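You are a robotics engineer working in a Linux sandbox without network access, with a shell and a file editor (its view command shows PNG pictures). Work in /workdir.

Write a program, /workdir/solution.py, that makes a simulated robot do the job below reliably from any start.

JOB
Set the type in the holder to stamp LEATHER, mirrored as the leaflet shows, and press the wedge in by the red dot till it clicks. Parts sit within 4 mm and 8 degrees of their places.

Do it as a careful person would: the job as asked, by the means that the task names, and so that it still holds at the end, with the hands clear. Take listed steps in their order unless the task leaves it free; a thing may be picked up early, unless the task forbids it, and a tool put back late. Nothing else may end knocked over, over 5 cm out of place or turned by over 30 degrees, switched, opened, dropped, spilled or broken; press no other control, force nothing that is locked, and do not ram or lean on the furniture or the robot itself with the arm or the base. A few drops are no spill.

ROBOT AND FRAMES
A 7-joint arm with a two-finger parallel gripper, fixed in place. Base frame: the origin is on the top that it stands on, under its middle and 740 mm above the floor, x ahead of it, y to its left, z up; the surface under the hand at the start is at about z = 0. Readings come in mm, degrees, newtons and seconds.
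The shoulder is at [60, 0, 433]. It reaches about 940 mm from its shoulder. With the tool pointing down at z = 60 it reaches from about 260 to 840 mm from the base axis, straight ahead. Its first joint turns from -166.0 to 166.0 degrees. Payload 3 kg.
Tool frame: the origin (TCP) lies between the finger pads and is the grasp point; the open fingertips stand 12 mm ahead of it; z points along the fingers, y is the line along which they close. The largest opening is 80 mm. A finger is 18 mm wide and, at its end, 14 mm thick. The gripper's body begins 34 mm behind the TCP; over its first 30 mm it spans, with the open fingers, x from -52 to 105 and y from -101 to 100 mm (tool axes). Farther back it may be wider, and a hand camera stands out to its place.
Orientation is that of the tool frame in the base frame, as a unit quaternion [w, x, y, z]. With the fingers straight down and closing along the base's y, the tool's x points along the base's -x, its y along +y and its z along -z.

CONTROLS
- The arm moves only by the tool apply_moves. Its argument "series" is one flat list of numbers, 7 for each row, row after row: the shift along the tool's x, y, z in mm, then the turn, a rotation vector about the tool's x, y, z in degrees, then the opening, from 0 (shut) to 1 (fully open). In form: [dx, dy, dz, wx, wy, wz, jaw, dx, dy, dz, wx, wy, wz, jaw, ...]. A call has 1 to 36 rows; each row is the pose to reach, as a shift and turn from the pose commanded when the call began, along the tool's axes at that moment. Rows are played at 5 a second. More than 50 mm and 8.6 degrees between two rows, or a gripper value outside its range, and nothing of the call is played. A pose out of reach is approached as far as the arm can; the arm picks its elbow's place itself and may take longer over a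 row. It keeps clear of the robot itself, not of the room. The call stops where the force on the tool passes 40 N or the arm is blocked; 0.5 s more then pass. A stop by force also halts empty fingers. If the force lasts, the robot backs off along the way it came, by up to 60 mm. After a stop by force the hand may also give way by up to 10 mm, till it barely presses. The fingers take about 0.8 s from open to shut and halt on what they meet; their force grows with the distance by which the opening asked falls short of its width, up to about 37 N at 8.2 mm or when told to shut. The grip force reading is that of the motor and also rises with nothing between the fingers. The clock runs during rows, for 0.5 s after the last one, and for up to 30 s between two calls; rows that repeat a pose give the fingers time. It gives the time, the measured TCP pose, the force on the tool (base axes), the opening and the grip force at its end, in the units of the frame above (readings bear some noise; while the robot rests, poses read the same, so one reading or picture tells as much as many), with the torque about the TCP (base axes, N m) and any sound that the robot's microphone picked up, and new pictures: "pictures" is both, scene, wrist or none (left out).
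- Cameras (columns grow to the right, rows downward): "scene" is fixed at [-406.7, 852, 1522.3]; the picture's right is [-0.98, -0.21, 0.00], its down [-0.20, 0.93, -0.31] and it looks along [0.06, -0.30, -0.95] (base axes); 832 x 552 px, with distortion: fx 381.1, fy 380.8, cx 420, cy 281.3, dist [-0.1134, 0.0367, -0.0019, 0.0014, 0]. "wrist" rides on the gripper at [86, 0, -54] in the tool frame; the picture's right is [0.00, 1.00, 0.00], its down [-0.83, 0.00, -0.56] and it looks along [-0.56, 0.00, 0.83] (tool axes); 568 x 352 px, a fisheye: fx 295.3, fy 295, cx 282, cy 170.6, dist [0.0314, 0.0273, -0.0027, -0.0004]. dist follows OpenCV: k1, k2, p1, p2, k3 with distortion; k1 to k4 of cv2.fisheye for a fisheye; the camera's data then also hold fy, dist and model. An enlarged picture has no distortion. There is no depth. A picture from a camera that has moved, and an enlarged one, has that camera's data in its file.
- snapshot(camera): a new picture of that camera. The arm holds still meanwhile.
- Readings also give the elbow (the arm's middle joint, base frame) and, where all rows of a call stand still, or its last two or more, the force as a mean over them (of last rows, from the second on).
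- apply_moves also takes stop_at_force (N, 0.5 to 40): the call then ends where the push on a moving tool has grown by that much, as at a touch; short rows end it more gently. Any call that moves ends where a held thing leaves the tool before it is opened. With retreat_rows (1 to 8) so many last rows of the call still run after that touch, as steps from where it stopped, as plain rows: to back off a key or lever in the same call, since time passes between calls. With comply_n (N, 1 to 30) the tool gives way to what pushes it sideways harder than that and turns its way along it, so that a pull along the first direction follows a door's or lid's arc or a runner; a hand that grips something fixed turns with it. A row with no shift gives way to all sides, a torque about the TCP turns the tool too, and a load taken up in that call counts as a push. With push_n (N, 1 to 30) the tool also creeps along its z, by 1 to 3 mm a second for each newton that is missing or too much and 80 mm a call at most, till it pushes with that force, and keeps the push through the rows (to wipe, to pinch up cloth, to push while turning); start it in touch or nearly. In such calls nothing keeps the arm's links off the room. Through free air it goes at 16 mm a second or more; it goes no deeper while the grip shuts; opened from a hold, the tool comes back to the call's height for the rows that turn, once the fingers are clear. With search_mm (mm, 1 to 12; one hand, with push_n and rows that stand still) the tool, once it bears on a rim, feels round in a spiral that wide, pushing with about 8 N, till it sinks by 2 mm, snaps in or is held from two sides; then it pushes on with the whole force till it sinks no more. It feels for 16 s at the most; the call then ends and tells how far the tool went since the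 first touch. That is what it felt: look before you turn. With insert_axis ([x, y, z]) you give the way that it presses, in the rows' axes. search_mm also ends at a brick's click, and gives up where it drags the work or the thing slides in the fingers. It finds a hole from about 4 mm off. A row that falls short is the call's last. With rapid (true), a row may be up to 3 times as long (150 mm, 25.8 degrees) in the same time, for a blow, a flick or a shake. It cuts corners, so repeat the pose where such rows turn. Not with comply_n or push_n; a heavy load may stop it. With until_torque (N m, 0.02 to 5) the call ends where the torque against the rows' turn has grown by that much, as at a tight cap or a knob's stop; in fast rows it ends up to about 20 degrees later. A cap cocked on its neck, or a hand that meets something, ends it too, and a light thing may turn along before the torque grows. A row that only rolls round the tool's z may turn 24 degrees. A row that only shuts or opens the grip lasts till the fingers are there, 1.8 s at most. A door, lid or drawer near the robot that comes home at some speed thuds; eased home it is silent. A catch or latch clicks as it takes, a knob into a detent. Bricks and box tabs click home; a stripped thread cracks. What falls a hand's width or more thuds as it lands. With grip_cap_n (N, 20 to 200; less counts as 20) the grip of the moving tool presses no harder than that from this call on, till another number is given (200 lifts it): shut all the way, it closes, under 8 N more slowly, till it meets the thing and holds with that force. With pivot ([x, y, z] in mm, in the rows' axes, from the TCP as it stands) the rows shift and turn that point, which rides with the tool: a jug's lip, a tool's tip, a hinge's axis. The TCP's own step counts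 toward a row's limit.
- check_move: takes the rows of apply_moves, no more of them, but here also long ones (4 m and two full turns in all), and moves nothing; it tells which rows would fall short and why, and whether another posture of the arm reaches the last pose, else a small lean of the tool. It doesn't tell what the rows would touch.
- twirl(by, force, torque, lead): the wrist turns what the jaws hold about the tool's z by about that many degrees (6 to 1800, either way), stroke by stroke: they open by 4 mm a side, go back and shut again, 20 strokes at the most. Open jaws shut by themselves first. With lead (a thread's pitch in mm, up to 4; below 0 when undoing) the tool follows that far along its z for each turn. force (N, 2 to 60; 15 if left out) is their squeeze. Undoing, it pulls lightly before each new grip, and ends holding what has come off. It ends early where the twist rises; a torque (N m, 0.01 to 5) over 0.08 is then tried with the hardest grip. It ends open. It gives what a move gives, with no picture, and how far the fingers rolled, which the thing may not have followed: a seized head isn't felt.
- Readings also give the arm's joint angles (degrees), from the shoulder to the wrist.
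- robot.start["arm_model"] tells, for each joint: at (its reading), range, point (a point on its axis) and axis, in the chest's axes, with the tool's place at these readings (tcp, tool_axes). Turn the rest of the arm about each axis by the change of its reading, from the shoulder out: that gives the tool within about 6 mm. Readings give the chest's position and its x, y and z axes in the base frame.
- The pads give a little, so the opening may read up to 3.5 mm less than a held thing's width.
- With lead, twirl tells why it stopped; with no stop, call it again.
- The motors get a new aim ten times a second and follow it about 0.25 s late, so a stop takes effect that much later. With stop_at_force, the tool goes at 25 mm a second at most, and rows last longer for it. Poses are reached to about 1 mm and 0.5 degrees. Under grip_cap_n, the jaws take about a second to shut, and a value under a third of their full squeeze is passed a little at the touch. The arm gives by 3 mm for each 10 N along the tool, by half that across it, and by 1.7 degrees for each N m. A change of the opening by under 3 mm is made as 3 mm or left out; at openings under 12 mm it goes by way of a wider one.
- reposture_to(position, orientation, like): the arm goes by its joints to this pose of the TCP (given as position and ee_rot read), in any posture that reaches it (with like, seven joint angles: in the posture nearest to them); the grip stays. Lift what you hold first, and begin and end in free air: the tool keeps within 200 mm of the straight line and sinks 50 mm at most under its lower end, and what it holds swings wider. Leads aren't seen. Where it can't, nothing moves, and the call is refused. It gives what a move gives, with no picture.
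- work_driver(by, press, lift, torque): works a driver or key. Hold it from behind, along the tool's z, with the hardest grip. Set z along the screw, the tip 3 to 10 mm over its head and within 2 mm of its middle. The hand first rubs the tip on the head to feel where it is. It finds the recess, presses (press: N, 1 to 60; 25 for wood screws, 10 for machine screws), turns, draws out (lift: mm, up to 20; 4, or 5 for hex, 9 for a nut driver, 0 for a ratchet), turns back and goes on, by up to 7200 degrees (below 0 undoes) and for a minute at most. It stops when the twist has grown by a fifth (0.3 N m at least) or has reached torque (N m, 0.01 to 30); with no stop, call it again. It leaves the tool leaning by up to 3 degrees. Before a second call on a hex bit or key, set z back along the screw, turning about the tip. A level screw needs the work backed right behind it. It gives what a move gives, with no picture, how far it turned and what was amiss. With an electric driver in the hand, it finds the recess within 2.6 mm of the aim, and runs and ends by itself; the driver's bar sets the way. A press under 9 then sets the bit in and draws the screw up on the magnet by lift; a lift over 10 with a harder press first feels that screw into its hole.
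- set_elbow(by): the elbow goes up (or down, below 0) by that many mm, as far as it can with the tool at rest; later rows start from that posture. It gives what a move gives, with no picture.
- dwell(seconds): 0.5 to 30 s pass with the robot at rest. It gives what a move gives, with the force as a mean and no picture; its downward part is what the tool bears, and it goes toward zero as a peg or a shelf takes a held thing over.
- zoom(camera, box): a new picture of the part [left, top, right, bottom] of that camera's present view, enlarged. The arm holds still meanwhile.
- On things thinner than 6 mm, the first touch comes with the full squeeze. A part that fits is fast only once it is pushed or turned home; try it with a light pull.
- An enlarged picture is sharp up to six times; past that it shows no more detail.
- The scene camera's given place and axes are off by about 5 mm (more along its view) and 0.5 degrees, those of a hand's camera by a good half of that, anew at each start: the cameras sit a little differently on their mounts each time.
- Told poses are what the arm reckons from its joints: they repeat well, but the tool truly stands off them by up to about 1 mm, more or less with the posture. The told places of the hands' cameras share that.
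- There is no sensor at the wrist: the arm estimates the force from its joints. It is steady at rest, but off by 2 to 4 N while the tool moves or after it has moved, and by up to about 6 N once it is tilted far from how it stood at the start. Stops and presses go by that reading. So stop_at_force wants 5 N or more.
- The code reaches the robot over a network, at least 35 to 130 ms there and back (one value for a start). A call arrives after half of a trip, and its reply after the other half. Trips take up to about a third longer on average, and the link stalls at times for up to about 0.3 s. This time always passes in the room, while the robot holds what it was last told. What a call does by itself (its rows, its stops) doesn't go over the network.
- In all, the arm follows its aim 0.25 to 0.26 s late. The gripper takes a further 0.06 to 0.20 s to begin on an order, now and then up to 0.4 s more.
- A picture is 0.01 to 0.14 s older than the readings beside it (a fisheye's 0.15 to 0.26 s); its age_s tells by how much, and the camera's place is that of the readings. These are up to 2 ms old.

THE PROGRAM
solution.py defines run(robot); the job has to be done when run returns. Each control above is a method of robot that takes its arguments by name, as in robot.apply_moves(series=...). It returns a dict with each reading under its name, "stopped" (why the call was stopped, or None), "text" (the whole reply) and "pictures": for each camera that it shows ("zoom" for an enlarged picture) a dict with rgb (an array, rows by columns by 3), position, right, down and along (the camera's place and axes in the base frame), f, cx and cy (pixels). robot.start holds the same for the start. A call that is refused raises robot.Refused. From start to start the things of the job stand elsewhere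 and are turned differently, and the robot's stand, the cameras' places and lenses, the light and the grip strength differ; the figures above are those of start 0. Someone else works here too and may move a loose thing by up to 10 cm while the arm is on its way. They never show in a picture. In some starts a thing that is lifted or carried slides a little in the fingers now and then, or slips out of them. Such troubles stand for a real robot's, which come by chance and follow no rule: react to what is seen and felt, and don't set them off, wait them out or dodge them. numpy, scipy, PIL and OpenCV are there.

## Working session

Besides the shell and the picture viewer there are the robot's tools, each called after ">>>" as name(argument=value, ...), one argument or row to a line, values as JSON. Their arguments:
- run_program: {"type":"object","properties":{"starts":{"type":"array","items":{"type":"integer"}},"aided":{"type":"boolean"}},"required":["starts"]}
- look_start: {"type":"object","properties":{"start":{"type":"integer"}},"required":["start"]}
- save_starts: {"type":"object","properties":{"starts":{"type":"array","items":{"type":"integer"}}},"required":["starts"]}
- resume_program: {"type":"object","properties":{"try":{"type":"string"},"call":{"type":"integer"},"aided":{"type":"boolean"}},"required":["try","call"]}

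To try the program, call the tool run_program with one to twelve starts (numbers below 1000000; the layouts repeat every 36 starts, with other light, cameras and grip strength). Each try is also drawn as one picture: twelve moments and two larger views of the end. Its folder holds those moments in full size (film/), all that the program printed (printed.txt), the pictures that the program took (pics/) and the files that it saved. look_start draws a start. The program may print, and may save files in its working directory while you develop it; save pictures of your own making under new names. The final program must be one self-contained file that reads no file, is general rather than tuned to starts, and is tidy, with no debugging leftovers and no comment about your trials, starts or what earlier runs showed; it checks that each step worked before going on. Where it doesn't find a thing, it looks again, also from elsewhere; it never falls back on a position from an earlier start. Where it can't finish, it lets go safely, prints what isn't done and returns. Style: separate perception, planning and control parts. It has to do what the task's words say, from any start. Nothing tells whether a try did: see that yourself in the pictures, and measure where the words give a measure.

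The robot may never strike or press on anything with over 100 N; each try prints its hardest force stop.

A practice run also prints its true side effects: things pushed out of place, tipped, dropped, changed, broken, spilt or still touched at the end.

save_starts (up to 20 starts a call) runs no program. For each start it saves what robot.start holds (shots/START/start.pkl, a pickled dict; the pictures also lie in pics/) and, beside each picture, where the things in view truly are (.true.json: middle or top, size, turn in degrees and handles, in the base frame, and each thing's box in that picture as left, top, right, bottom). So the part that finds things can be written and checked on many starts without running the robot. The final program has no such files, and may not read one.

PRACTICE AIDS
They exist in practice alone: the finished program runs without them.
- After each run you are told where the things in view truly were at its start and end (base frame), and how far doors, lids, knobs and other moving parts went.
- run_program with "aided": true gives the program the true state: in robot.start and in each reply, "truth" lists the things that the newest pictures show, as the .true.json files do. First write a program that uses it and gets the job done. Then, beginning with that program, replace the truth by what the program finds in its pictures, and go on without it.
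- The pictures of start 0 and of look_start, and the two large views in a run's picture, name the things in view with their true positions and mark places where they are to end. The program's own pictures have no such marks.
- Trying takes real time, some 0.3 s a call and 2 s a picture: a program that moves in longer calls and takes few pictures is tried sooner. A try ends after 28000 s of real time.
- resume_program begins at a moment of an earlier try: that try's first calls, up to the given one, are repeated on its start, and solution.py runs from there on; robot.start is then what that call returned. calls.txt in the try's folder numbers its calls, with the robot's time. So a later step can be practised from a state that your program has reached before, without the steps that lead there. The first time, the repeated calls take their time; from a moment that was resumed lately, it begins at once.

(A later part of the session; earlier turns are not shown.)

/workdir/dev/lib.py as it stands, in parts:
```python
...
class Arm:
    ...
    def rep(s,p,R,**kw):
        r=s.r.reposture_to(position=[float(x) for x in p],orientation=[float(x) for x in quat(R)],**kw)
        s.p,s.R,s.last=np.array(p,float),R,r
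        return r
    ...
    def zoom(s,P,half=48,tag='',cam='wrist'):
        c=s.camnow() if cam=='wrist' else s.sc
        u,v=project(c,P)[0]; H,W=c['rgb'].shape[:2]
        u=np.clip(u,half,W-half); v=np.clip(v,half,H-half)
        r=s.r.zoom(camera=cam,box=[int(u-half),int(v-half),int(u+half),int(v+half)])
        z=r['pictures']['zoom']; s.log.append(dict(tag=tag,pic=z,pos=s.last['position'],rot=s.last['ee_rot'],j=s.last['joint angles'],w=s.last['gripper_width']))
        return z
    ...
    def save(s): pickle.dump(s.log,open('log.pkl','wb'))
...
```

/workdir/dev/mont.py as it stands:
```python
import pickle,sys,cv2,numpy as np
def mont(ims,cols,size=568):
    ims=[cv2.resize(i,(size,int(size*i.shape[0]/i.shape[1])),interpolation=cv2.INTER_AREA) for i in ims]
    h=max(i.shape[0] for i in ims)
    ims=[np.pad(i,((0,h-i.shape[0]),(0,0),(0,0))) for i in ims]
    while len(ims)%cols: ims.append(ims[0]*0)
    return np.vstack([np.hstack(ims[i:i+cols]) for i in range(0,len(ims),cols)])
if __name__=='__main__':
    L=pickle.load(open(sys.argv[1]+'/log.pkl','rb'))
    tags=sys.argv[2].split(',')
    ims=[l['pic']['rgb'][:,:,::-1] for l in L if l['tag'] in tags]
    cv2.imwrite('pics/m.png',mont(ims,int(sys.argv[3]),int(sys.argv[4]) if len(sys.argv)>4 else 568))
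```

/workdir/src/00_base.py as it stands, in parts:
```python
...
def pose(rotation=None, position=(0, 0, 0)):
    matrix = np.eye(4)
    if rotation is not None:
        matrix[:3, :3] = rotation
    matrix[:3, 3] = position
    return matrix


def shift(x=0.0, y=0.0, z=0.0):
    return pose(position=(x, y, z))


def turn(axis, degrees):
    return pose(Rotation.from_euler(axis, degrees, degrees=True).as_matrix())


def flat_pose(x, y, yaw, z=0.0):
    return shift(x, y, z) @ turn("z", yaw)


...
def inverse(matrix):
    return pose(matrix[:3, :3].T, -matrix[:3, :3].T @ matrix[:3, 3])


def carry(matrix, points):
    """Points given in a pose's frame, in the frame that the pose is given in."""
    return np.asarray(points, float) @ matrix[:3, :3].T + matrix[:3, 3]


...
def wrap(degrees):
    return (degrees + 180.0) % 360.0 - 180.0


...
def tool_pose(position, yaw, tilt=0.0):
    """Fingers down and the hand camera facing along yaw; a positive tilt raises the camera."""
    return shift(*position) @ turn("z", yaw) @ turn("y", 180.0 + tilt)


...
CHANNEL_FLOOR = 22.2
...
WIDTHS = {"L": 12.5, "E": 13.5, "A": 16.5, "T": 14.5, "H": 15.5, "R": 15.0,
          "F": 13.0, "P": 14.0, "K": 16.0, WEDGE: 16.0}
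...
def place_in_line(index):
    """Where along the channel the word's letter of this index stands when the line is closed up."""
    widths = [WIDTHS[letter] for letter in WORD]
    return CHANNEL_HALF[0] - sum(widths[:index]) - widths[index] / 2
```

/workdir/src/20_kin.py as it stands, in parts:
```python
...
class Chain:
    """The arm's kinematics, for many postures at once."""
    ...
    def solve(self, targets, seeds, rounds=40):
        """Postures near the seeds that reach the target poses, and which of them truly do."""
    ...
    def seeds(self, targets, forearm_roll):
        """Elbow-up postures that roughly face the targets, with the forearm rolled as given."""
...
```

```bash
cd /workdir && head -40 survey.txt; cat dev/stats.py; cat dev/h1.py; cat dev/ba1.py; python3 -c "
import json
d=json.load(open('shots/1/pics/000_scene.true.json'))
print(json.dumps(d)[:2500])"
```

```text
== 0 [474.0, -186.2, 352.0] [0.0, 0.001, 1.0, 0.001] [24.4, -14.5, -48.4, 142.0, -14.4, 48.7, -13.4] scene [-406.7  852.  1522.3] 381.1 wr 295.3 fisheye (352, 568, 3)
    letter l type [279.0, 298.0, 12.0] [12.0, 18.0, 23.0] 44.0 0 [0.0, 23.0] {}
    letter e type [190.0, 269.0, 12.0] [14.0, 18.0, 23.0] -145.0 0 [0.0, 23.0] {}
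    letter a type [296.0, -210.0, 12.0] [16.0, 18.0, 23.0] -144.0 0 [0.0, 23.0] {}
    letter t type [236.0, 170.0, 12.0] [14.0, 18.0, 23.0] -124.0 0 [0.0, 23.0] {}
    letter h type [225.0, -362.0, 12.0] [16.0, 18.0, 23.0] -167.0 0 [0.0, 23.0] {}
    letter e type [364.0, -142.0, 12.0] [14.0, 18.0, 23.0] 171.0 0 [0.0, 23.0] {}
    letter r type [130.0, 343.0, 12.0] [15.0, 18.0, 23.0] 13.0 0 [0.0, 23.0] {}
    locking wedge [246.0, -265.0, 8.0] [16.0, 18.0, 21.0] 30.0 90 [0.0, 16.0] {}
    letter p type [295.0, -155.0, 12.0] [14.0, 18.0, 23.0] -85.0 0 [0.0, 23.0] {}
    stamp leaflet [481.0, 102.0, 133.0] [420.0, 193.0, 265.0] -95.0 0 [0.0, 265.0] {}
    letter k type [225.0, -225.0, 12.0] [16.0, 18.0, 23.0] -96.0 0 [0.0, 23.0] {}
== 1 [324.7, -360.9, 314.1] [0.0, 0.0, 1.0, 0.0] [-52.2, -6.7, -1.6, 145.7, -0.3, 41.1, -53.6] scene [ 50.5 647.  548.3] 375.2 wr 295.3 fisheye (352, 568, 3)
    letter l type [371.0, 31.0, 12.0] [12.0, 18.0, 23.0] 150.0 0 [0.0, 23.0] {}
    letter e type [391.0, 93.0, 12.0] [14.0, 18.0, 23.0] -172.0 0 [0.0, 23.0] {}
    letter a type [623.0, -127.0, 12.0] [16.0, 18.0, 23.0] 130.0 0 [0.0, 23.0] {}
    letter t type [290.0, -21.0, 12.0] [14.0, 18.0, 23.0] -12.0 0 [0.0, 23.0] {}
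    letter h type [697.0, -440.0, 12.0] [16.0, 18.0, 23.0] -80.0 0 [0.0, 23.0] {}
    letter e type [570.0, -225.0, 12.0] [14.0, 18.0, 23.0] -31.0 0 [0.0, 23.0] {}
    letter r type [290.0, 119.0, 12.0] [15.0, 18.0, 23.0] -13.0 0 [0.0, 23.0] {}
    locking wedge [680.0, -236.0, 8.0] [16.0, 18.0, 21.0] -73.0 90 [0.0, 16.0] {}
    letter k type [601.0, -283.0, 12.0] [16.0, 18.0, 23.0] -51.0 0 [0.0, 23.0] {}
    letter p type [601.0, -184.0, 12.0] [14.0, 18.0, 23.0] -40.0 0 [0.0, 23.0] {}
== 2 [348.8, -302.0, 303.6] [0.0, 0.0, 1.0, 0.0] [-46.2, -10.2, -0.1, 151.5, 0.0, 38.8, -46.3] scene [   91.1 -1308.8  1476.8] 457.4 wr 295.3 fisheye (352, 568, 3)
    letter l type [138.0, -195.0, 12.0] [12.0, 18.0, 23.0] 138.0 0 [0.0, 23.0] {}
    letter e type [307.0, -127.0, 12.0] [14.0, 18.0, 23.0] -8.0 0 [0.0, 23.0] {}
    letter a type [617.0, -225.0, 12.0] [16.0, 18.0, 23.0] -92.0 0 [0.0, 23.0] {}
    letter t type [339.0, -301.0, 12.0] [14.0, 18.0, 23.0] 50.0 0 [0.0, 23.0] {}
    letter h type [641.0, -118.0, 12.0] [16.0, 18.0, 23.0] 122.0 0 [0.0, 23.0] {}
    letter e type [577.0, -196.0, 12.0] [14.0, 18.0, 23.0] 29.0 0 [0.0, 23.0] {}
    letter r type [166.0, -274.0, 12.0] [15.0, 18.0, 23.0] 143.0 0 [0.0, 23.0] {}
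    locking wedge [667.0, -19.0, 8.0] [16.0, 18.0, 21.0] -145.0 90 [0.0, 16.0] {}
    letter f type [175.0, -225.0, 12.0] [13.0, 18.0, 23.0] -3.0 0 [0.0, 23.0] {}
    letter p type [605.0, -155.0, 12.0] [14.0, 18.0, 23.0] 5.0 0 [0.0, 23.0] {}
    stamp leaflet [391.0, 71.0, 133.0] [420.0, 193.0, 265.0] 3.0 0 [0.0, 265.0] {}
    letter k type [675.0, -225.0, 12.0] [16.0, 18.0, 23.0] -6.0 0 [0.0, 23.0] {}
== 3 [485.1, -10.2, 296.7] [0.0, 0.0, 1.0, 0.0] [6.0, -8.1, -7.5, 150.4, -1.7, 37.6, -0.1] scene [ 664.7 -331.1 1539.8] 496.4 wr 295.3 fisheye (352, 568, 3)
    letter l type [184.0, 418.0, 12.0] [12.0, 18.0, 23.0] -44.0 0 [0.0, 23.0] {}
    letter e type [337.0, 284.0, 12.0] [14.0, 18.0, 23.0] 73.0 0 [0.0, 23.0] {}
    letter a type [611.0, 299.0, 12.0] [16.0, 18.0, 23.0] -70.0 0 [0.0, 23.0] {}
import sys,json; sys.path.insert(0,'dev')
from lib import *
R=pickle.load(open('dev/holders.pkl','rb'))
def things(s):
    th={}
    for c in ('scene','wrist'):
        for t in json.load(open(f'shots/{s}/pics/000_{c}.true.json'))['things']: th[(t['name'],tuple(t['centre']))]=t
    return list(th.values())
if __name__=='__main__':
  allp=[]
  for s in range(36):
    T=things(s); P=[t for t in T if 'leaflet' not in t['name']]
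    g=lambda n:np.array([t['centre'][:2] for t in T if n in t['name']]).mean(0) if any(n in t['name'] for t in T) else None
    mid=(g(' l ')+g(' r ')+g(' a ')+g(' h '))/4
    c=min([q for q in R[s][0]+R[s][1]],key=lambda q:np.hypot(q[1]-mid[0],q[2]-mid[1])-q[0]*300)
    H=np.array(c[1:3]); yaw=c[3]
    if (g(' a ')-H)@rz(yaw)[:2,0]<0: yaw-=180
    loc=lambda p:(np.array(p[:2])-H)@rz(yaw)[:2,:2]
    need=[t for t in P if t['name'].split()[1] not in 'fpk']
    r=[np.hypot(t['centre'][0]-60,t['centre'][1]) for t in need]
    xy=np.array([t['centre'][:2] for t in P]); D=np.linalg.norm(xy[:,None]-xy,axis=2)+np.eye(len(xy))*999
    lf=[(loc(t['centre']).round(),round(t['yaw']-yaw)) for t in T if 'leaf' in t['name']]
    allp+=[loc(t['centre']) for t in P]
    az=np.degrees(np.arctan2(H[1],H[0]-60))
    print(s,H,yaw,'r',round(np.hypot(H[0]-60,H[1])),'rel',round((yaw-az+180)%360-180),'base',loc([60,0]).round(),'rng',np.sort(r)[[0,-2,-1]].round(),need[int(np.argmax(r))]['name'][:9],'mind',D.min().round(),lf)
  allp=np.array(allp); print(allp.min(0),allp.max(0))
import sys,time,json; sys.path.insert(0,'dev')
from lib import *
from mont import mont
def rect(pic,x0,x1,y0,y1,z,res):
    X,Y=np.meshgrid(np.arange(x0,x1,res),np.arange(y0,y1,res))
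    P=np.c_[X.ravel(),Y.ravel(),np.full(X.size,z)]
    d=P-pic['position']; cosang=d@pic['along']/np.linalg.norm(d,axis=1)
    uv=project(pic,P).astype(np.float32); uv[cosang<0.5]=-9; uv=uv.reshape(*X.shape,2)
    h,w=pic['rgb'].shape[:2]
    ok=(uv[...,0]>0)&(uv[...,0]<w-1)&(uv[...,1]>0)&(uv[...,1]<h-1)
    return cv2.remap(pic['rgb'],uv[...,0],uv[...,1],cv2.INTER_LINEAR,borderMode=cv2.BORDER_REPLICATE),ok
def cands(pic,res=4):
    im,ok=rect(pic,-500,1000,-1000,1000,18,res)
    f=np.log(im.astype(np.float32)+8)
    Lm=f.mean(2); C=f[...,0]-f[...,2]
    n=int(125/res); X,Y=np.meshgrid(np.arange(-n,n+1)*res,np.arange(-n,n+1)*res)
    best=np.full(ok.shape,-1,np.float32); by=np.zeros(ok.shape)
    def corr(a,k): return cv2.filter2D(a,-1,k.astype(np.float32),borderType=cv2.BORDER_CONSTANT)
    for yaw in range(0,180,5):
        c,s=np.cos(np.radians(yaw)),np.sin(np.radians(yaw)); u=abs(X*c+Y*s); v=abs(-X*s+Y*c)
        plate=(u<99)&(v<40); ch=(u<69)&(v<17); m=(u<113)&(v<54)
        sc=0
        for a,t,floor in((Lm,-(plate*1.+ch*0.4),0.12),(C,(plate&~ch)*1.,0.06)):
            t=(t-t[m].mean())*m; t/=np.sqrt((t**2).sum()*m.sum())
            mean=corr(a,m/m.sum()); var=corr(a*a,m/m.sum())-mean**2
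            sc=sc+corr(a,t)/np.sqrt(np.maximum(var,0)+floor**2)/2
        sc[corr(ok.astype(np.float32),plate/plate.sum())<0.8]=-1
        by[sc>best]=yaw; best=np.maximum(best,sc)
    out=[]
    for _ in range(3):
        i,j=np.unravel_index(best.argmax(),best.shape); out.append((round(float(best[i,j]),2),-500+int(j)*res,-1000+int(i)*res,int(by[i,j])))
        cv2.circle(best,(int(j),int(i)),int(60/res),-1,-1)
    return out
if __name__=='__main__':
  R={}
  for s in range(36):
    st=pickle.load(open(f'shots/{s}/start.pkl','rb')); t=time.time()
    R[s]=[cands(st['pictures'][c]) for c in('scene','wrist')]
    print(s,R[s][0][:2],R[s][1][:2],round(time.time()-t,1))
  pickle.dump(R,open('dev/holders.pkl','wb'))
import sys; sys.path.insert(0,'dev')
from lib import *
from mont import mont
from scipy.optimize import least_squares
from scipy import ndimage as ndi
L=pickle.load(open('runs/007_start1/log.pkl','rb'))
def rect(pic,c,yaw,z,hx,hy,res):
    xs=np.arange(-hx,hx+res/2,res); ys=np.arange(hy,-hy-res/2,-res)
    X,Y=np.meshgrid(xs,ys); P=np.c_[X.ravel(),Y.ravel(),0*X.ravel()]@rz(yaw).T+[c[0],c[1],z]
    uv=project(pic,P).astype(np.float32).reshape(*X.shape,2)
    return cv2.remap(pic['rgb'],uv[...,0],uv[...,1],cv2.INTER_CUBIC),P.reshape(*X.shape,3)
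H=np.array([438.3,-91.5,12.]); yaw=-44.4
pts=np.array([[88.5,29.3,0],[88.5,-29.3,0],[-88.5,29.3,0],[-88.5,-29.3,0],[-85.5,0,0]])@rz(yaw).T+H
obs=[];ims=[]
for l in L:
    if l['tag']!='end': continue
    pic=l['pic']
    for i,P in enumerate(pts):
        uv=project(pic,P)[0]
        if uv.min()<30 or uv.max()>540: continue
        im,G=rect(pic,P,0,P[2],12,12,0.1)
        f=cv2.GaussianBlur(im.astype(np.float32),(0,0),1.5)+4
        if i<4:
            s=np.log(f[...,0]/f[...,2]); m=(s<0.25)&(f.sum(2)>150)
        else:
            s=np.log(f[...,0]/f[...,1]); m=s>0.7
        m=cv2.morphologyEx(m.astype(np.uint8),cv2.MORPH_CLOSE,np.ones((15,15)))
        lab,n=ndi.label(m)
        for k in range(1,n+1):
            mk=lab==k; a=mk.sum()*0.01
            if mk[0].any() or mk[-1].any() or mk[:,0].any() or mk[:,-1].any() or a<25: continue
            c=G[mk].mean(0); obs.append((i,l,project(pic,c)[0],a)); im=im.copy(); im[mk^ndi.binary_erosion(mk)]=(0,255,0)
        ims.append(im[...,::-1])
cv2.imwrite('pics/m.png',mont(ims,12,150))
print([(o[0],round(o[3])) for o in obs])
def fix(pic,x):
    A=np.c_[pic['right'],pic['down'],pic['along']]
    B=A@Rot.from_rotvec(x[3:6],degrees=True).as_matrix()
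    return dict(pic,position=pic['position']+A@x[:3],right=B[:,0],down=B[:,1],along=B[:,2],f=pic['f']*(1+x[6]/100))
def res(x):
    P=x[7:].reshape(-1,3)
    r=[(project(fix(l['pic'],x),P[i])[0]-uv)*np.linalg.norm(P[i]-l['pic']['position'])/l['pic']['f'] for i,l,uv,a in obs]
    return np.r_[np.ravel(r),x[6]*W]
for W in (0.01,100):
    s=least_squares(res,np.r_[np.zeros(7),pts.ravel()],loss='soft_l1',f_scale=0.3)
    print(s.x[:7].round(2),np.std(s.fun)); P=s.x[7:].reshape(-1,3); print(P.round(2))
    cov=np.linalg.inv(s.jac.T@s.jac)*np.var(s.fun); print(np.sqrt(np.diag(cov)).round(2)[:10])
    c=P[:4].mean(0); d=P[:2].mean(0)-P[2:4].mean(0); yw=np.degrees(np.arctan2(d[1],d[0])); print(c,yw,((P-c)@rz(yw)).round(2))
print(s.fun[:-1].reshape(-1,2).round(2).T)
pickle.dump((s.x[:7],c,yw),open('dev/cal1.pkl','wb'))
{"time_s": 0.0, "things": [{"name": "letter l type", "centre": [371.0, 31.0, 12.0], "size": [12.0, 18.0, 23.0], "yaw": 150.0, "tilt": 0, "foot_top_z": [0.0, 23.0], "box": [317, 347, 328, 361]}, {"name": "letter e type", "centre": [391.0, 93.0, 12.0], "size": [14.0, 18.0, 23.0], "yaw": -172.0, "tilt": 0, "foot_top_z": [0.0, 23.0], "box": [298, 364, 308, 378]}, {"name": "letter a type", "centre": [623.0, -127.0, 12.0], "size": [16.0, 18.0, 23.0], "yaw": 130.0, "tilt": 0, "foot_top_z": [0.0, 23.0], "box": [253, 301, 263, 313]}, {"name": "letter t type", "centre": [290.0, -21.0, 12.0], "size": [14.0, 18.0, 23.0], "yaw": -12.0, "tilt": 0, "foot_top_z": [0.0, 23.0], "box": [359, 337, 369, 350]}, {"name": "letter h type", "centre": [697.0, -440.0, 12.0], "size": [16.0, 18.0, 23.0], "yaw": -80.0, "tilt": 0, "foot_top_z": [0.0, 23.0], "box": [282, 255, 290, 263]}, {"name": "letter e type", "centre": [570.0, -225.0, 12.0], "size": [14.0, 18.0, 23.0], "yaw": -31.0, "tilt": 0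, "foot_top_z": [0.0, 23.0], "box": [287, 286, 296, 296]}, {"name": "letter r type", "centre": [290.0, 119.0, 12.0], "size": [15.0, 18.0, 23.0], "yaw": -13.0, "tilt": 0, "foot_top_z": [0.0, 23.0], "box": [338, 377, 350, 393]}, {"name": "locking wedge", "centre": [680.0, -236.0, 8.0], "size": [16.0, 18.0, 21.0], "yaw": -73.0, "tilt": 90, "foot_top_z": [0.0, 16.0], "box": [256, 284, 264, 292]}, {"name": "letter k type", "centre": [601.0, -283.0, 12.0], "size": [16.0, 18.0, 23.0], "yaw": -51.0, "tilt": 0, "foot_top_z": [0.0, 23.0], "box": [286, 277, 295, 287]}, {"name": "letter p type", "centre": [601.0, -184.0, 12.0], "size": [14.0, 18.0, 23.0], "yaw": -40.0, "tilt": 0, "foot_top_z": [0.0, 23.0], "box": [271, 293, 280, 303]}]}
```

```bash
cd /workdir && cat > dev/e6.py <<'EOF'
def run(robot):
    a=Arm(robot); ch=Chain(robot.start)
    H=flat_pose(438.1,-91.4,-44.9)
    def hop(T,rolls=(0,70,-70,130,-130)):
        Ts=np.array([T]*len(rolls))
        q,ok=ch.solve(Ts,ch.seeds(Ts,np.array(rolls))); q=q[ok][0]
        a.rep(T[:3,3],T[:3,:3],like=[float(x) for x in q])
    def can(T):
        Ts=np.array([T]); return ch.solve(Ts,ch.seeds(Ts,np.array([0])))[1][0]
    def go(T,**k): return a.go(T[:3,3],T[:3,:3],**k)
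    def show(tag,r):
        p=carry(inverse(H),r['position'])
        extra=[l for l in r['text'].split('\n') if not l.startswith(('t:','position','ee_rot','ft_','moment','grip','joint','elbow','chest','truth'))]
        print(tag,p.round(1),r['ft_force'],r['moment'],r['gripper_width'],r['grip_force'],str(extra)[:300])
    def truth(tag,P):
        r=robot.snapshot(camera='wrist')
        for t in r['truth'] if isinstance(r['truth'],list) else r['truth']['things']:
            c=carry(inverse(H),t['centre'])
            if np.linalg.norm(np.array(t['centre'][:2])-P[:2])<80: print('   ',tag,t['name'],c.round(1),round(wrap(t['yaw']+44.9)),t['tilt'],t['foot_top_z'])
    items=[('L',371,31,150),('E',391,93,-172),('A',623,-127,130),('T',290,-21,-12),('H',697,-440,-80),('E',570,-225,-31),('R',290,119,-13)]
    def insert(P,w,x,G,first=False,wedge=False):
        # G: tool in part frame
        T=H@shift(x,0,CHANNEL_FLOOR)@G
        hop(shift(z=60)@T)
        go(shift(z=26)@T); a.zoom(carry(H,(x,0,45)),60,'hover')
        r=go(shift(z=-1)@T,step=2,stop_at_force=6); show('down',r)
        now=pose(a.R,a.p)
        if not wedge:
            now=shift(z=0.7)@now; go(now)
            r=go(shift(*(H[:3,0]*6))@now,step=1,stop_at_force=5); show('slide',r)
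            now=pose(a.R,a.p)
        r=go(now,jaw=0.36,hold=2); show('open',r)
        go(shift(z=60)@now); truth('set',H[:3,3]); a.zoom(carry(H,(x,0,45)),70,'set')
    for i,(n,x,y,yaw) in enumerate(items):
        w=WIDTHS[n]; P=flat_pose(x,y,yaw)
        Gs=[tool_pose((w/2-9.5,0,22.5),k) for k in (0,180)]
        G=[g for g in Gs if can(P@g) and can(H@shift(z=22)@g)]
        G=G[0] if G else Gs[0]
        hop(shift(z=70)@P@G); go(shift(z=70)@P@G,jaw=0.45)
        go(P@G); r=go(P@G,jaw=0,hold=4); show('grip '+n,r)
        go(shift(z=70)@P@G)
        insert(P,w,place_in_line(i)-(2.0 if i<6 else 2.0),G)
    # wedge
    W=flat_pose(680,-236,-73,8)@turn('y',-90)@shift(z=-10.5)
    print(W.round(2))
    G=inverse(W)@tool_pose(carry(flat_pose(680,-236,-73),(-8,0,18.5)),-73,-35)
    print(G.round(2),can(W@G))
    back=shift(z=-50)
    hop(shift(z=20)@W@G@back); go(shift(z=20)@W@G@back,jaw=0.45); go(W@G@back); go(W@G,stop_at_force=8)
    r=go(W@G,jaw=0,hold=4); show('grip w',r); a.zoom(a.p,60,'wgrip')
    go(shift(z=70)@W@G); a.zoom(a.p,60,'wgrip')
    S=flat_pose(330,-250,-45)
    hop(shift(z=70)@S@G); a.zoom(a.p,60,'wgrip'); go(shift(z=10)@S@G); r=go(shift(z=-1)@S@G,step=2,stop_at_force=5); show('wdown',r)
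    now=pose(a.R,a.p); go(now,jaw=0.45,hold=2); go(now@back); go(shift(z=40)@now@back); truth('flipped',S[:3,3])
    print(carry(inverse(H),S[:3,3]))
    G=tool_pose((8-9.5,0,22.5),0)
    hop(shift(z=70)@S@G); a.zoom(S[:3,3],60,'wup'); go(S@G); r=go(S@G,jaw=0,hold=4); show('grip w',r); go(shift(z=70)@S@G)
    insert(S,16,-59.5+9,G,wedge=True)
    T=H@tool_pose((-59.5+5,0,75),0)
    go(T,jaw=0,hold=4)
    r=go(shift(z=-24)@T,step=1,stop_at_force=35); show('press',r)
    go(shift(z=40)@T); truth('end',H[:3,3]); a.zoom(carry(H,(-40,0,45)),70,'set')
    a.save()
EOF
cat src/00_base.py src/20_kin.py dev/lib.py dev/e6.py > solution.py
```

```text
(no output)
```

>>> run_program(
  starts=[1],
  aided=true,
)

```text
start 1: the program ran to its end; ended at 184 s after 139 calls; force stops 1, the hardest at 40 N; side effects: none; picture: runs/011_start1/film.png
truly, at the start (base frame, mm): letter l type middle [371.0, 31.0, 12.0], turned 150.0 degrees; letter e type middle [391.0, 93.0, 12.0], turned -172.0 degrees; letter a type middle [623.0, -127.0, 12.0], turned 130.0 degrees; letter t type middle [290.0, -21.0, 12.0], turned -12.0 degrees; letter h type middle [697.0, -440.0, 12.0], turned -80.0 degrees; letter e type middle [570.0, -225.0, 12.0], turned -31.0 degrees; letter r type middle [290.0, 119.0, 12.0], turned -13.0 degrees; locking wedge middle [680.0, -236.0, 8.0], turned -73.0 degrees; letter k type middle [601.0, -283.0, 12.0], turned -51.0 degrees; letter p type middle [601.0, -184.0, 12.0], turned -40.0 degrees
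truly, at the end (base frame, mm): letter l type middle [378.0, 61.0, 9.0], turned -177.0 degrees; letter e type middle [359.0, 92.0, 7.0], turned 36.0 degrees; letter a type middle [459.0, -111.0, 36.0], turned -45.0 degrees; letter t type middle [319.0, -84.0, 9.0], turned -114.0 degrees; letter h type middle [437.0, -91.0, 36.0], turned -45.0 degrees; letter e type middle [427.0, -81.0, 36.0], turned -45.0 degrees; letter r type middle [315.0, 99.0, 12.0], turned -18.0 degrees; locking wedge middle [402.0, -56.0, 35.0], turned -45.0 degrees; letter f type middle [247.0, 71.0, 12.0], turned -48.0 degrees; stamp leaflet middle [570.0, 136.0, 133.0], turned -46.0 degrees; letter p type middle [601.0, -184.0, 12.0], turned -40.0 degrees; letter k type middle [601.0, -283.0, 12.0], turned -51.0 degrees
the row's line, as far along as the tool got"]
slide [-200.5   48.3   36.8] [1.6, 0.6, 0.3] [-0.3, 0.04, -0.04] 0.0 24.7 []
open [-200.5   48.3   36.7] [1.8, 0.6, 0.5] [-0.31, 0.07, -0.06] 29.1 0.0 ['mean force: [1.65, 0.6, 0.28]']
    set letter a type [28.6  0.9 36. ] 0 0 [24.0, 47.0]
    set letter h type [-1.1 -0.5 36. ] 0 0 [24.0, 47.0]
    set letter e type [-15.2  -0.5  36. ] 0 0 [24.0, 47.0]
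[[ 0.0000e+00  9.6000e-01 -2.9000e-01  6.8307e+02]
 [-0.0000e+00  2.9000e-01  9.6000e-01 -2.4604e+02]
 [ 1.0000e+00  0.0000e+00  0.0000e+00  8.0000e+00]
 [ 0.0000e+00  0.0000e+00  0.0000e+00  1.0000e+00]]
[[-0.57  0.   -0.82 10.5 ]
 [ 0.    1.    0.   -0.  ]
 [ 0.82 -0.   -0.57 18.5 ]
 [ 0.    0.    0.    1.  ]] True
grip w [266.6  71.9  18.2] [0.1, -2.5, -1.6] [-0.23, -0.2, -0.2] 17.1 33.3 ['mean force: [0.15, -2.5, -1.53]']
STOP stopped in row 6: the force on the tool 
wdown [  45.7 -189.1   20.3] [0.3, 3.8, 1.4] [-0.25, -0.48, 0.22] 17.1 32.9 ["stopped in row 6: the force on the tool changed by as much as was asked; the commanded pose now lies on the row's line, as far along as the tool got"]
    flipped locking wedge [  36.1 -189.4   11. ] 0 0 [0.0, 21.0]
[  35.37969465 -188.64741505    0.        ]
grip w [  33.9 -188.4   23. ] [-0.1, 1.1, 2.6] [-0.24, 0.04, -0.14] 17.1 32.6 ['mean force: [-0.12, 0.99, 2.13]']
STOP stopped in row 14: the force on the tool
down [-52.7   0.2  48.3] [0.2, 0.5, -0.1] [-0.33, -0.02, -0.09] 17.1 32.7 ["stopped in row 14: the force on the tool changed by as much as was asked; the commanded pose now lies on the row's line, as far along as the tool got"]
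open [-51.8  -0.4  48.1] [0.9, -0.3, -1.1] [-0.3, 0.06, -0.06] 29.1 0.1 ['mean force: [0.76, 0.12, -0.8]']
    set letter a type [28.6  0.9 36. ] 0 0 [24.0, 47.0]
    set letter h type [-1.1 -0.5 36. ] 0 0 [24.0, 47.0]
    set letter e type [-15.2  -0.5  36. ] 0 0 [24.0, 47.0]
    set locking wedge [-50.6  -0.4  36. ] 0 0 [25.0, 46.0]
STOP stopped in row 21: the force on the tool
press [-53.5  -0.   57.4] [0.4, -1.3, -0.7] [-0.06, -0.17, -0.02] 0.0 0.1 ['heard: snap', 'stops so far: 1, the hardest at 40 N', 'stopped in row 21: the force on the tool passed its limit at 40 N (the readings are from after the stop); the commanded pose is now the measured one']
    end letter a type [28.6  0.9 36. ] 0 0 [24.0, 47.0]
    end letter h type [-1.1 -0.5 36. ] 0 0 [24.0, 47.0]
    end letter e type [-15.2  -0.5  36. ] 0 0 [24.0, 47.0]
    end locking wedge [-50.6  -0.4  35. ] 0 0 [24.0, 45.0]
```

```bash
cd /workdir && cut -c1-170 runs/011_start1/printed.txt
```

```text
grip L [-131.2   40.1   22.1] [0.4, -0.3, -0.2] [-0.28, -0.02, -0.07] 17.1 32.7 ['mean force: [0.22, -0.24, -0.22]']
STOP stopped in row 2: the held thing left th
down [-130.3   39.7   31.1] [1.3, -0.3, -0.7] [-0.21, 0.22, -0.02] 0.0 25.4 []
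slide [-136.1   38.8   32.2] [0.3, -0.1, -0.9] [-0.17, -0.14, -0.03] 0.0 25.0 []
open [-136.7   38.    32.3] [-0.3, 0.0, 0.5] [-0.23, -0.19, -0.06] 29.1 0.0 ['mean force: [-0.11, 0.06, 0.39]']
grip E [-162.5   99.5   22.6] [0.4, 0.4, 0.5] [-0.27, -0.12, -0.07] 17.3 32.6 ['mean force: [0.38, 0.41, 0.38]']
STOP stopped in row 2: the held thing left th
STOP stopped in row 14: the force on the tool
down [35.9  0.2 45.4] [1.0, 0.0, 0.4] [-0.18, -0.08, -0.04] 0.0 25.4 ["stopped in row 14: the force on the tool changed by as much as was asked; the commanded pose now li
slide [41.7 -0.2 45.5] [0.9, 0.1, 0.2] [-0.2, 0.04, -0.24] 0.0 24.9 []
open [41.7 -0.2 45.5] [1.1, 0.2, 0.0] [-0.23, 0.07, -0.22] 29.1 0.1 ['mean force: [1.07, 0.23, 0.03]']
grip A [157.4 105.   22.2] [0.6, -0.5, 0.3] [-0.13, -0.13, -0.04] 17.3 32.9 ['mean force: [0.55, -0.56, 0.38]']
STOP stopped in row 14: the force on the tool
down [22.6  0.2 46.2] [1.0, 0.3, -1.3] [-0.18, 0.04, -0.05] 17.3 32.8 ["stopped in row 14: the force on the tool changed by as much as was asked; the commanded pose now l
slide [27.6 -0.3 47.1] [0.5, 0.5, -1.5] [-0.24, 0.04, -0.06] 17.3 32.7 []
open [27.7 -0.2 47.1] [0.6, 0.4, -1.1] [-0.21, 0.06, -0.07] 29.3 0.1 ['mean force: [0.71, 0.48, -1.19]']
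    set letter a type [28.6  0.9 36. ] 0 0 [24.0, 47.0]
grip T [-156.2  -55.9   22.2] [0.6, -1.0, -0.4] [-0.25, -0.03, 0.0] 17.3 32.8 ['mean force: [0.58, -1.08, -0.51]']
down [-90.3 -42.1  31. ] [0.7, -1.1, -0.3] [-0.04, 0.02, -0.05] 0.0 24.1 []
slide [-85.4 -39.5  30.7] [1.1, -0.3, 0.0] [-0.12, -0.06, -0.14] 0.0 23.6 []
open [-85.5 -39.6  31.2] [1.6, 0.5, -0.7] [-0.19, -0.02, -0.08] 29.1 0.0 ['mean force: [1.31, 0.26, -0.48]']
    set letter a type [28.6  0.9 36. ] 0 0 [24.0, 47.0]
grip H [428.2 -63.5  22.5] [1.0, 0.9, -1.2] [-0.22, -0.03, -0.09] 17.3 33.2 ['mean force: [0.99, 0.89, -1.27]']
STOP stopped in row 14: the force on the tool
down [-8.8  0.1 46.2] [1.2, 0.0, 0.2] [-0.23, -0.07, -0.03] 17.3 33.0 ["stopped in row 14: the force on the tool changed by as much as was asked; the commanded pose now l
slide [-3.1 -0.1 47. ] [0.7, 0.8, -0.3] [-0.3, -0.13, -0.02] 17.3 33.1 []
open [-3.3 -0.1 47. ] [0.5, 0.7, 0.1] [-0.27, -0.16, 0.01] 29.3 0.1 ['mean force: [0.56, 0.84, 0.01]']
    set letter a type [28.6  0.9 36. ] 0 0 [24.0, 47.0]
    set letter h type [-1.8  0.2 36. ] 0 0 [24.0, 47.0]
grip E [185.   -2.1  22.6] [0.5, -1.0, 0.7] [-0.13, -0.16, -0.13] 17.3 32.5 ['mean force: [0.47, -1.03, 0.62]']
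STOP stopped in row 14: the force on the tool
down [-24.8   0.1  46.6] [0.5, 0.2, 0.9] [-0.14, -0.07, -0.15] 17.3 32.6 ["stopped in row 14: the force on the tool changed by as much as was asked; the commanded pose no
slide [-18.4  -0.1  46.9] [0.5, -0.1, -0.6] [-0.28, -0.04, -0.09] 17.3 32.6 []
open [-18.4  -0.1  47. ] [0.4, -0.1, -0.2] [-0.26, -0.03, -0.13] 29.3 0.0 ['mean force: [0.51, -0.16, -0.23]']
    set letter a type [28.6  0.9 36. ] 0 0 [24.0, 47.0]
    set letter h type [-1.1 -0.5 36. ] 0 0 [24.0, 47.0]
    set letter e type [-15.2  -0.5  36. ] 0 0 [24.0, 47.0]
grip R [-255.3   43.6   22.3] [0.3, -0.1, -0.3] [-0.24, -0.2, -0.11] 17.3 33.2 ['mean force: [0.3, 0.01, -0.35]']
STOP stopped in row 13: the force on the tool
down [-206.5   48.2   36. ] [0.3, -0.2, -1.2] [-0.37, -0.17, -0.1] 0.0 24.3 ["stopped in row 13: the force on the tool changed by as much as was asked; the commanded pose
slide [-200.5   48.3   36.8] [1.6, 0.6, 0.3] [-0.3, 0.04, -0.04] 0.0 24.7 []
open [-200.5   48.3   36.7] [1.8, 0.6, 0.5] [-0.31, 0.07, -0.06] 29.1 0.0 ['mean force: [1.65, 0.6, 0.28]']
    set letter a type [28.6  0.9 36. ] 0 0 [24.0, 47.0]
    set letter h type [-1.1 -0.5 36. ] 0 0 [24.0, 47.0]
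    set letter e type [-15.2  -0.5  36. ] 0 0 [24.0, 47.0]
[[ 0.0000e+00  9.6000e-01 -2.9000e-01  6.8307e+02]
 [-0.0000e+00  2.9000e-01  9.6000e-01 -2.4604e+02]
 [ 1.0000e+00  0.0000e+00  0.0000e+00  8.0000e+00]
 [ 0.0000e+00  0.0000e+00  0.0000e+00  1.0000e+00]]
[[-0.57  0.   -0.82 10.5 ]
 [ 0.    1.    0.   -0.  ]
 [ 0.82 -0.   -0.57 18.5 ]
 [ 0.    0.    0.    1.  ]] True
grip w [266.6  71.9  18.2] [0.1, -2.5, -1.6] [-0.23, -0.2, -0.2] 17.1 33.3 ['mean force: [0.15, -2.5, -1.53]']
STOP stopped in row 6: the force on the tool 
wdown [  45.7 -189.1   20.3] [0.3, 3.8, 1.4] [-0.25, -0.48, 0.22] 17.1 32.9 ["stopped in row 6: the force on the tool changed by as much as was asked; the commanded pose 
    flipped locking wedge [  36.1 -189.4   11. ] 0 0 [0.0, 21.0]
[  35.37969465 -188.64741505    0.        ]
grip w [  33.9 -188.4   23. ] [-0.1, 1.1, 2.6] [-0.24, 0.04, -0.14] 17.1 32.6 ['mean force: [-0.12, 0.99, 2.13]']
STOP stopped in row 14: the force on the tool
down [-52.7   0.2  48.3] [0.2, 0.5, -0.1] [-0.33, -0.02, -0.09] 17.1 32.7 ["stopped in row 14: the force on the tool changed by as much as was asked; the commanded pose n
open [-51.8  -0.4  48.1] [0.9, -0.3, -1.1] [-0.3, 0.06, -0.06] 29.1 0.1 ['mean force: [0.76, 0.12, -0.8]']
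    set letter a type [28.6  0.9 36. ] 0 0 [24.0, 47.0]
    set letter h type [-1.1 -0.5 36. ] 0 0 [24.0, 47.0]
    set letter e type [-15.2  -0.5  36. ] 0 0 [24.0, 47.0]
    set locking wedge [-50.6  -0.4  36. ] 0 0 [25.0, 46.0]
STOP stopped in row 21: the force on the tool
press [-53.5  -0.   57.4] [0.4, -1.3, -0.7] [-0.06, -0.17, -0.02] 0.0 0.1 ['heard: snap', 'stops so far: 1, the hardest at 40 N', 'stopped in row 21: the force on the too
    end letter a type [28.6  0.9 36. ] 0 0 [24.0, 47.0]
    end letter h type [-1.1 -0.5 36. ] 0 0 [24.0, 47.0]
    end letter e type [-15.2  -0.5  36. ] 0 0 [24.0, 47.0]
    end locking wedge [-50.6  -0.4  35. ] 0 0 [24.0, 45.0]
```

View /workdir/runs/011_start1/film.png

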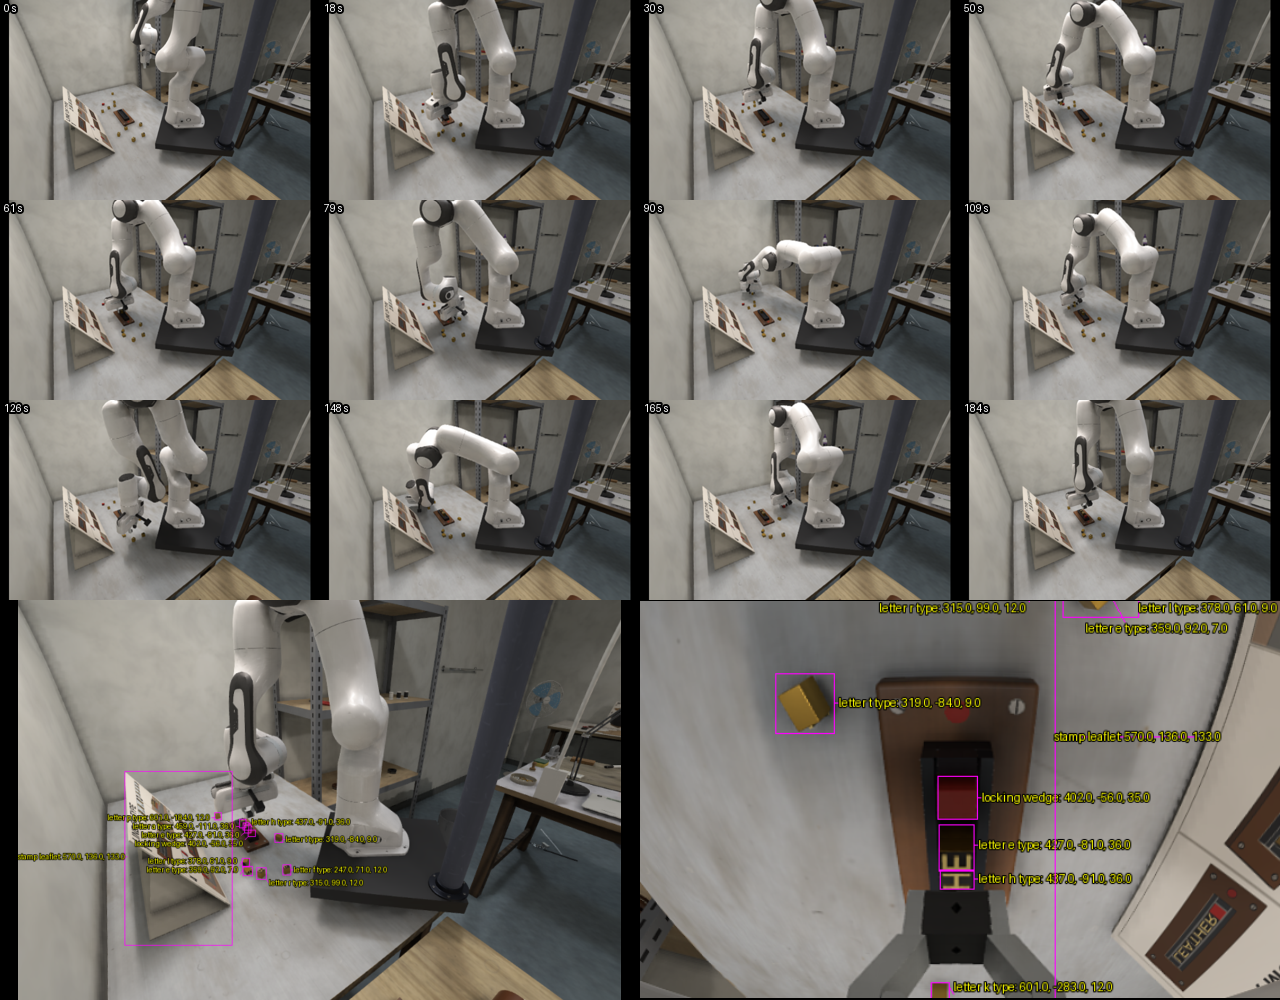

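```bash
cd /workdir && head -70 runs/011_start1/calls.txt | cut -c1-260; ls runs/011_start1 runs/011_start1/pics runs/011_start1/film
```

```text
1 2.9 s reposture_to
2 4.0 s apply_moves
3 5.0 s apply_moves
4 7.0 s apply_moves
5 8.2 s apply_moves
6 9.0 s reposture_to
7 9.8 s apply_moves
8 9.8 s zoom
9 13.2 s apply_moves
10 14.0 s apply_moves
11 15.7 s apply_moves
12 17.3 s apply_moves
13 18.2 s apply_moves
14 18.3 s snapshot
15 18.4 s zoom
16 19.8 s reposture_to
17 20.8 s apply_moves
18 21.8 s apply_moves
19 23.8 s apply_moves
20 24.8 s apply_moves
21 30.3 s reposture_to
22 31.1 s apply_moves
23 31.1 s zoom
24 34.7 s apply_moves
25 35.5 s apply_moves
26 37.2 s apply_moves
27 38.8 s apply_moves
28 39.7 s apply_moves
29 39.8 s snapshot
30 39.9 s zoom
31 44.6 s reposture_to
32 45.5 s apply_moves
33 46.6 s apply_moves
34 48.7 s apply_moves
35 49.7 s apply_moves
36 54.5 s reposture_to
37 55.2 s apply_moves
38 55.3 s zoom
39 58.8 s apply_moves
40 59.5 s apply_moves
41 61.3 s apply_moves
42 62.6 s apply_moves
43 63.6 s apply_moves
44 63.6 s snapshot
45 63.7 s zoom
46 67.5 s reposture_to
47 68.6 s apply_moves
48 69.6 s apply_moves
49 71.5 s apply_moves
50 72.6 s apply_moves
51 74.6 s reposture_to
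52 75.4 s apply_moves
53 75.5 s zoom
54 78.8 s apply_moves
55 79.6 s apply_moves
56 81.4 s apply_moves
57 82.9 s apply_moves
58 83.9 s apply_moves
59 84.0 s snapshot
60 84.0 s zoom
61 87.7 s reposture_to
62 88.6 s apply_moves
63 89.6 s apply_moves
64 91.5 s apply_moves
65 92.6 s apply_moves
66 96.2 s reposture_to
67 97.0 s apply_moves
68 97.0 s zoom
69 100.5 s apply_moves
70 101.2 s apply_moves
runs/011_start1:
calls.txt
film
film.png
log.pkl
pics
printed.txt
solution.py

runs/011_start1/film:
00_0s.png
01_18s.png
02_30s.png
03_50s.png
04_61s.png
05_79s.png
06_90s.png
07_109s.png
08_126s.png
09_148s.png
10_165s.png
11_184s.png

runs/011_start1/pics:
000_scene.json
000_scene.png
000_wrist.json
000_wrist.png
009_zoom.json
009_zoom.png
017_wrist.json
017_wrist.png
018_zoom.json
018_zoom.png
028_zoom.json
028_zoom.png
035_wrist.json
035_wrist.png
036_zoom.json
036_zoom.png
047_zoom.json
047_zoom.png
054_wrist.json
054_wrist.png
055_zoom.json
055_zoom.png
065_zoom.json
065_zoom.png
073_wrist.json
073_wrist.png
074_zoom.json
074_zoom.png
084_zoom.json
084_zoom.png
091_wrist.json
091_wrist.png
092_zoom.json
092_zoom.png
101_zoom.json
101_zoom.png
108_wrist.json
108_wrist.png
109_zoom.json
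109_zoom.png
119_zoom.json
119_zoom.png
126_wrist.json
126_wrist.png
127_zoom.json
127_zoom.png
134_zoom.json
134_zoom.png
136_zoom.json
136_zoom.png
138_zoom.json
138_zoom.png
145_wrist.json
145_wrist.png
147_zoom.json
147_zoom.png
154_zoom.json
154_zoom.png
159_wrist.json
159_wrist.png
160_zoom.json
160_zoom.png
165_wrist.json
165_wrist.png
166_zoom.json
166_zoom.png
```

```bash
cd /workdir && cat dev/mont.py; python3 dev/mont.py 011_start1 hover,set,wgrip,wup 6 260
```

```text
import pickle,sys,cv2,numpy as np
def mont(ims,cols,size=568):
    ims=[cv2.resize(i,(size,int(size*i.shape[0]/i.shape[1])),interpolation=cv2.INTER_AREA) for i in ims]
    h=max(i.shape[0] for i in ims)
    ims=[np.pad(i,((0,h-i.shape[0]),(0,0),(0,0))) for i in ims]
    while len(ims)%cols: ims.append(ims[0]*0)
    return np.vstack([np.hstack(ims[i:i+cols]) for i in range(0,len(ims),cols)])
if __name__=='__main__':
    L=pickle.load(open(sys.argv[1]+'/log.pkl','rb'))
    tags=sys.argv[2].split(',')
    ims=[l['pic']['rgb'][:,:,::-1] for l in L if l['tag'] in tags]
    cv2.imwrite('pics/m.png',mont(ims,int(sys.argv[3]),int(sys.argv[4]) if len(sys.argv)>4 else 568))Traceback (most recent call last):
  File "/workdir/dev/mont.py", line 9, in <module>
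    L=pickle.load(open(sys.argv[1]+'/log.pkl','rb'))
                  ~~~~^^^^^^^^^^^^^^^^^^^^^^^^^^^^^
FileNotFoundError: [Errno 2] No such file or directory: '011_start1/log.pkl'
```

View /workdir/pics/m.png

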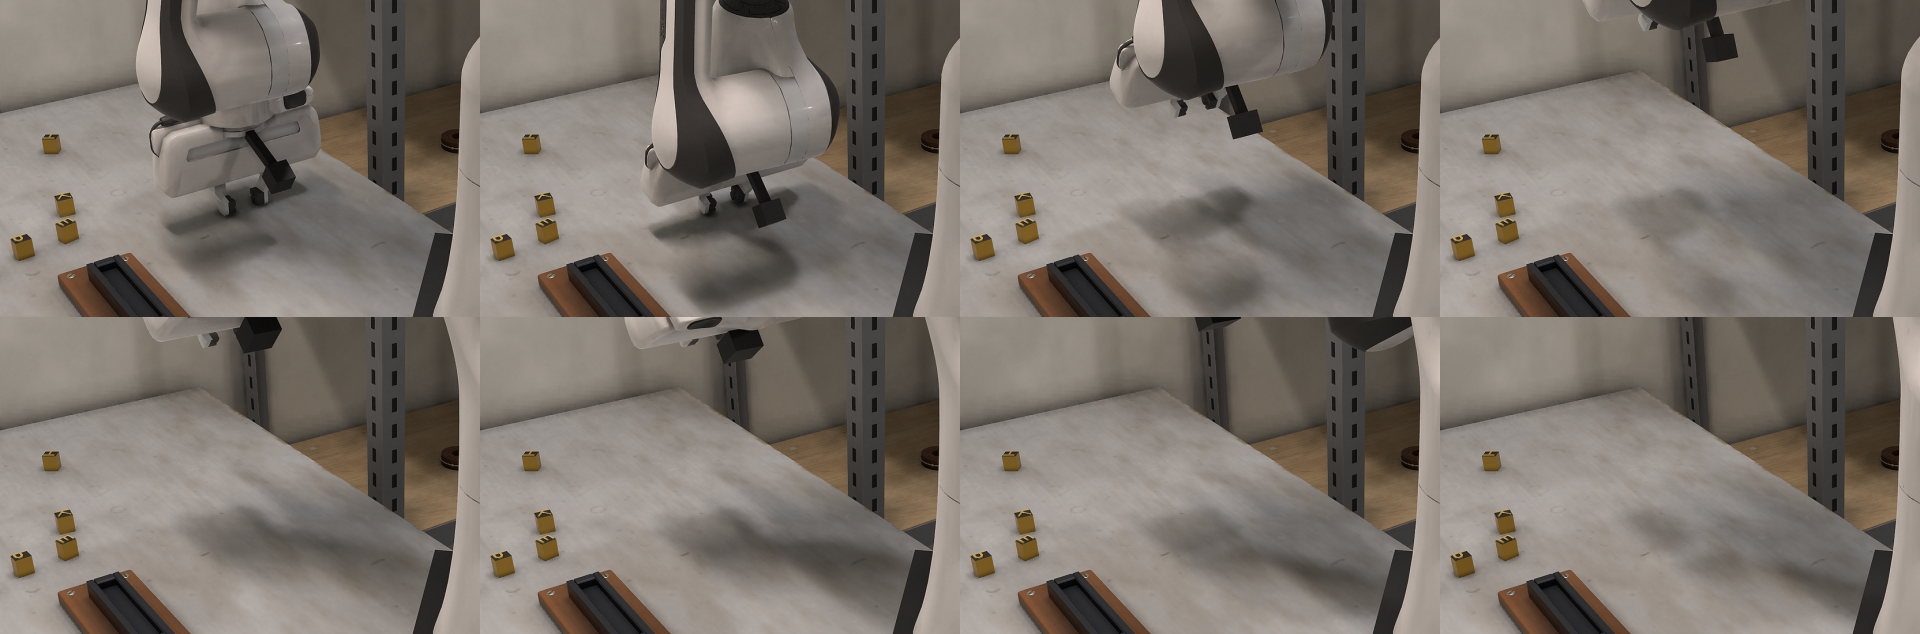

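```bash
cd /workdir && python3 dev/mont.py runs/011_start1 hover,set,wgrip,wup 6 260; python3 -c "
import pickle
for l in pickle.load(open('runs/011_start1/log.pkl','rb')): print(l['tag'],l['pos'],l['j'],l['w'])"
```

```text
hover [373.5, 28.8, 58.8] [6.8, 31.8, -3.0, 161.8, -6.7, -13.7, -139.2] 0.0
set [368.5, 32.4, 91.8] [7.5, 23.3, -3.4, 165.7, -8.2, -9.3, -137.6] 29.1
hover [463.9, -116.4, 70.6] [-15.5, 31.7, -0.3, 146.2, 1.3, 2.2, 28.0] 0.0
set [467.4, -120.8, 105.8] [-15.5, 25.1, -0.7, 148.0, 1.5, 6.9, 27.5] 29.1
hover [453.8, -107.1, 70.4] [-15.1, 31.2, 0.1, 148.4, 1.1, 0.3, 28.6] 17.3
set [457.3, -111.4, 107.0] [-15.2, 24.1, -0.2, 150.3, 1.3, 5.4, 28.1] 29.3
hover [344.8, -57.8, 57.9] [11.0, 32.9, -6.0, 149.9, 105.5, 5.3, -77.1] 0.0
set [350.8, -61.3, 91.0] [9.3, 24.6, -4.9, 156.5, 84.9, 4.0, -57.6] 29.1
hover [431.8, -85.3, 70.6] [-12.9, 30.1, -0.5, 152.7, -2.5, -2.8, 33.9] 17.3
set [436.3, -89.0, 106.9] [-13.8, 22.5, 0.0, 154.7, -2.2, 2.7, 33.2] 29.3
hover [420.7, -74.2, 71.0] [-11.3, 29.6, 0.8, 154.9, 4.6, -4.5, 29.7] 17.3
set [424.7, -78.3, 107.1] [-10.8, 21.7, -0.3, 157.0, 4.7, 1.2, 29.2] 29.3
hover [325.4, 88.5, 57.2] [28.9, 33.8, -13.1, 165.8, -18.7, -20.2, 55.7] 0.0
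set [329.6, 84.3, 96.4] [27.2, 22.5, -13.7, 169.8, -19.7, -12.9, 53.8] 29.1
wgrip [677.7, -228.7, 18.2] [15.6, 68.4, -35.1, 101.3, -15.5, 5.5, 92.1] 17.1
wgrip [677.5, -228.9, 87.8] [17.7, 58.1, -36.9, 108.3, -16.4, 7.9, 88.4] 17.1
wgrip [337.8, -256.9, 88.8] [-43.1, 43.5, -0.3, 114.6, 1.5, 76.8, 0.4] 17.1
wup [328.9, -249.0, 92.3] [-41.9, 24.7, -0.4, 156.9, 1.7, -1.6, 1.0] 36.1
hover [401.6, -54.3, 71.0] [-9.3, 29.1, 1.1, 158.4, 3.9, -7.6, 32.7] 17.1
set [401.1, -54.5, 108.3] [-8.3, 20.2, 0.4, 161.6, 4.5, -1.9, 32.5] 29.1
set [399.5, -52.7, 114.4] [-7.8, 18.5, 0.2, 162.3, 5.1, -0.9, 32.3] 0.0
```

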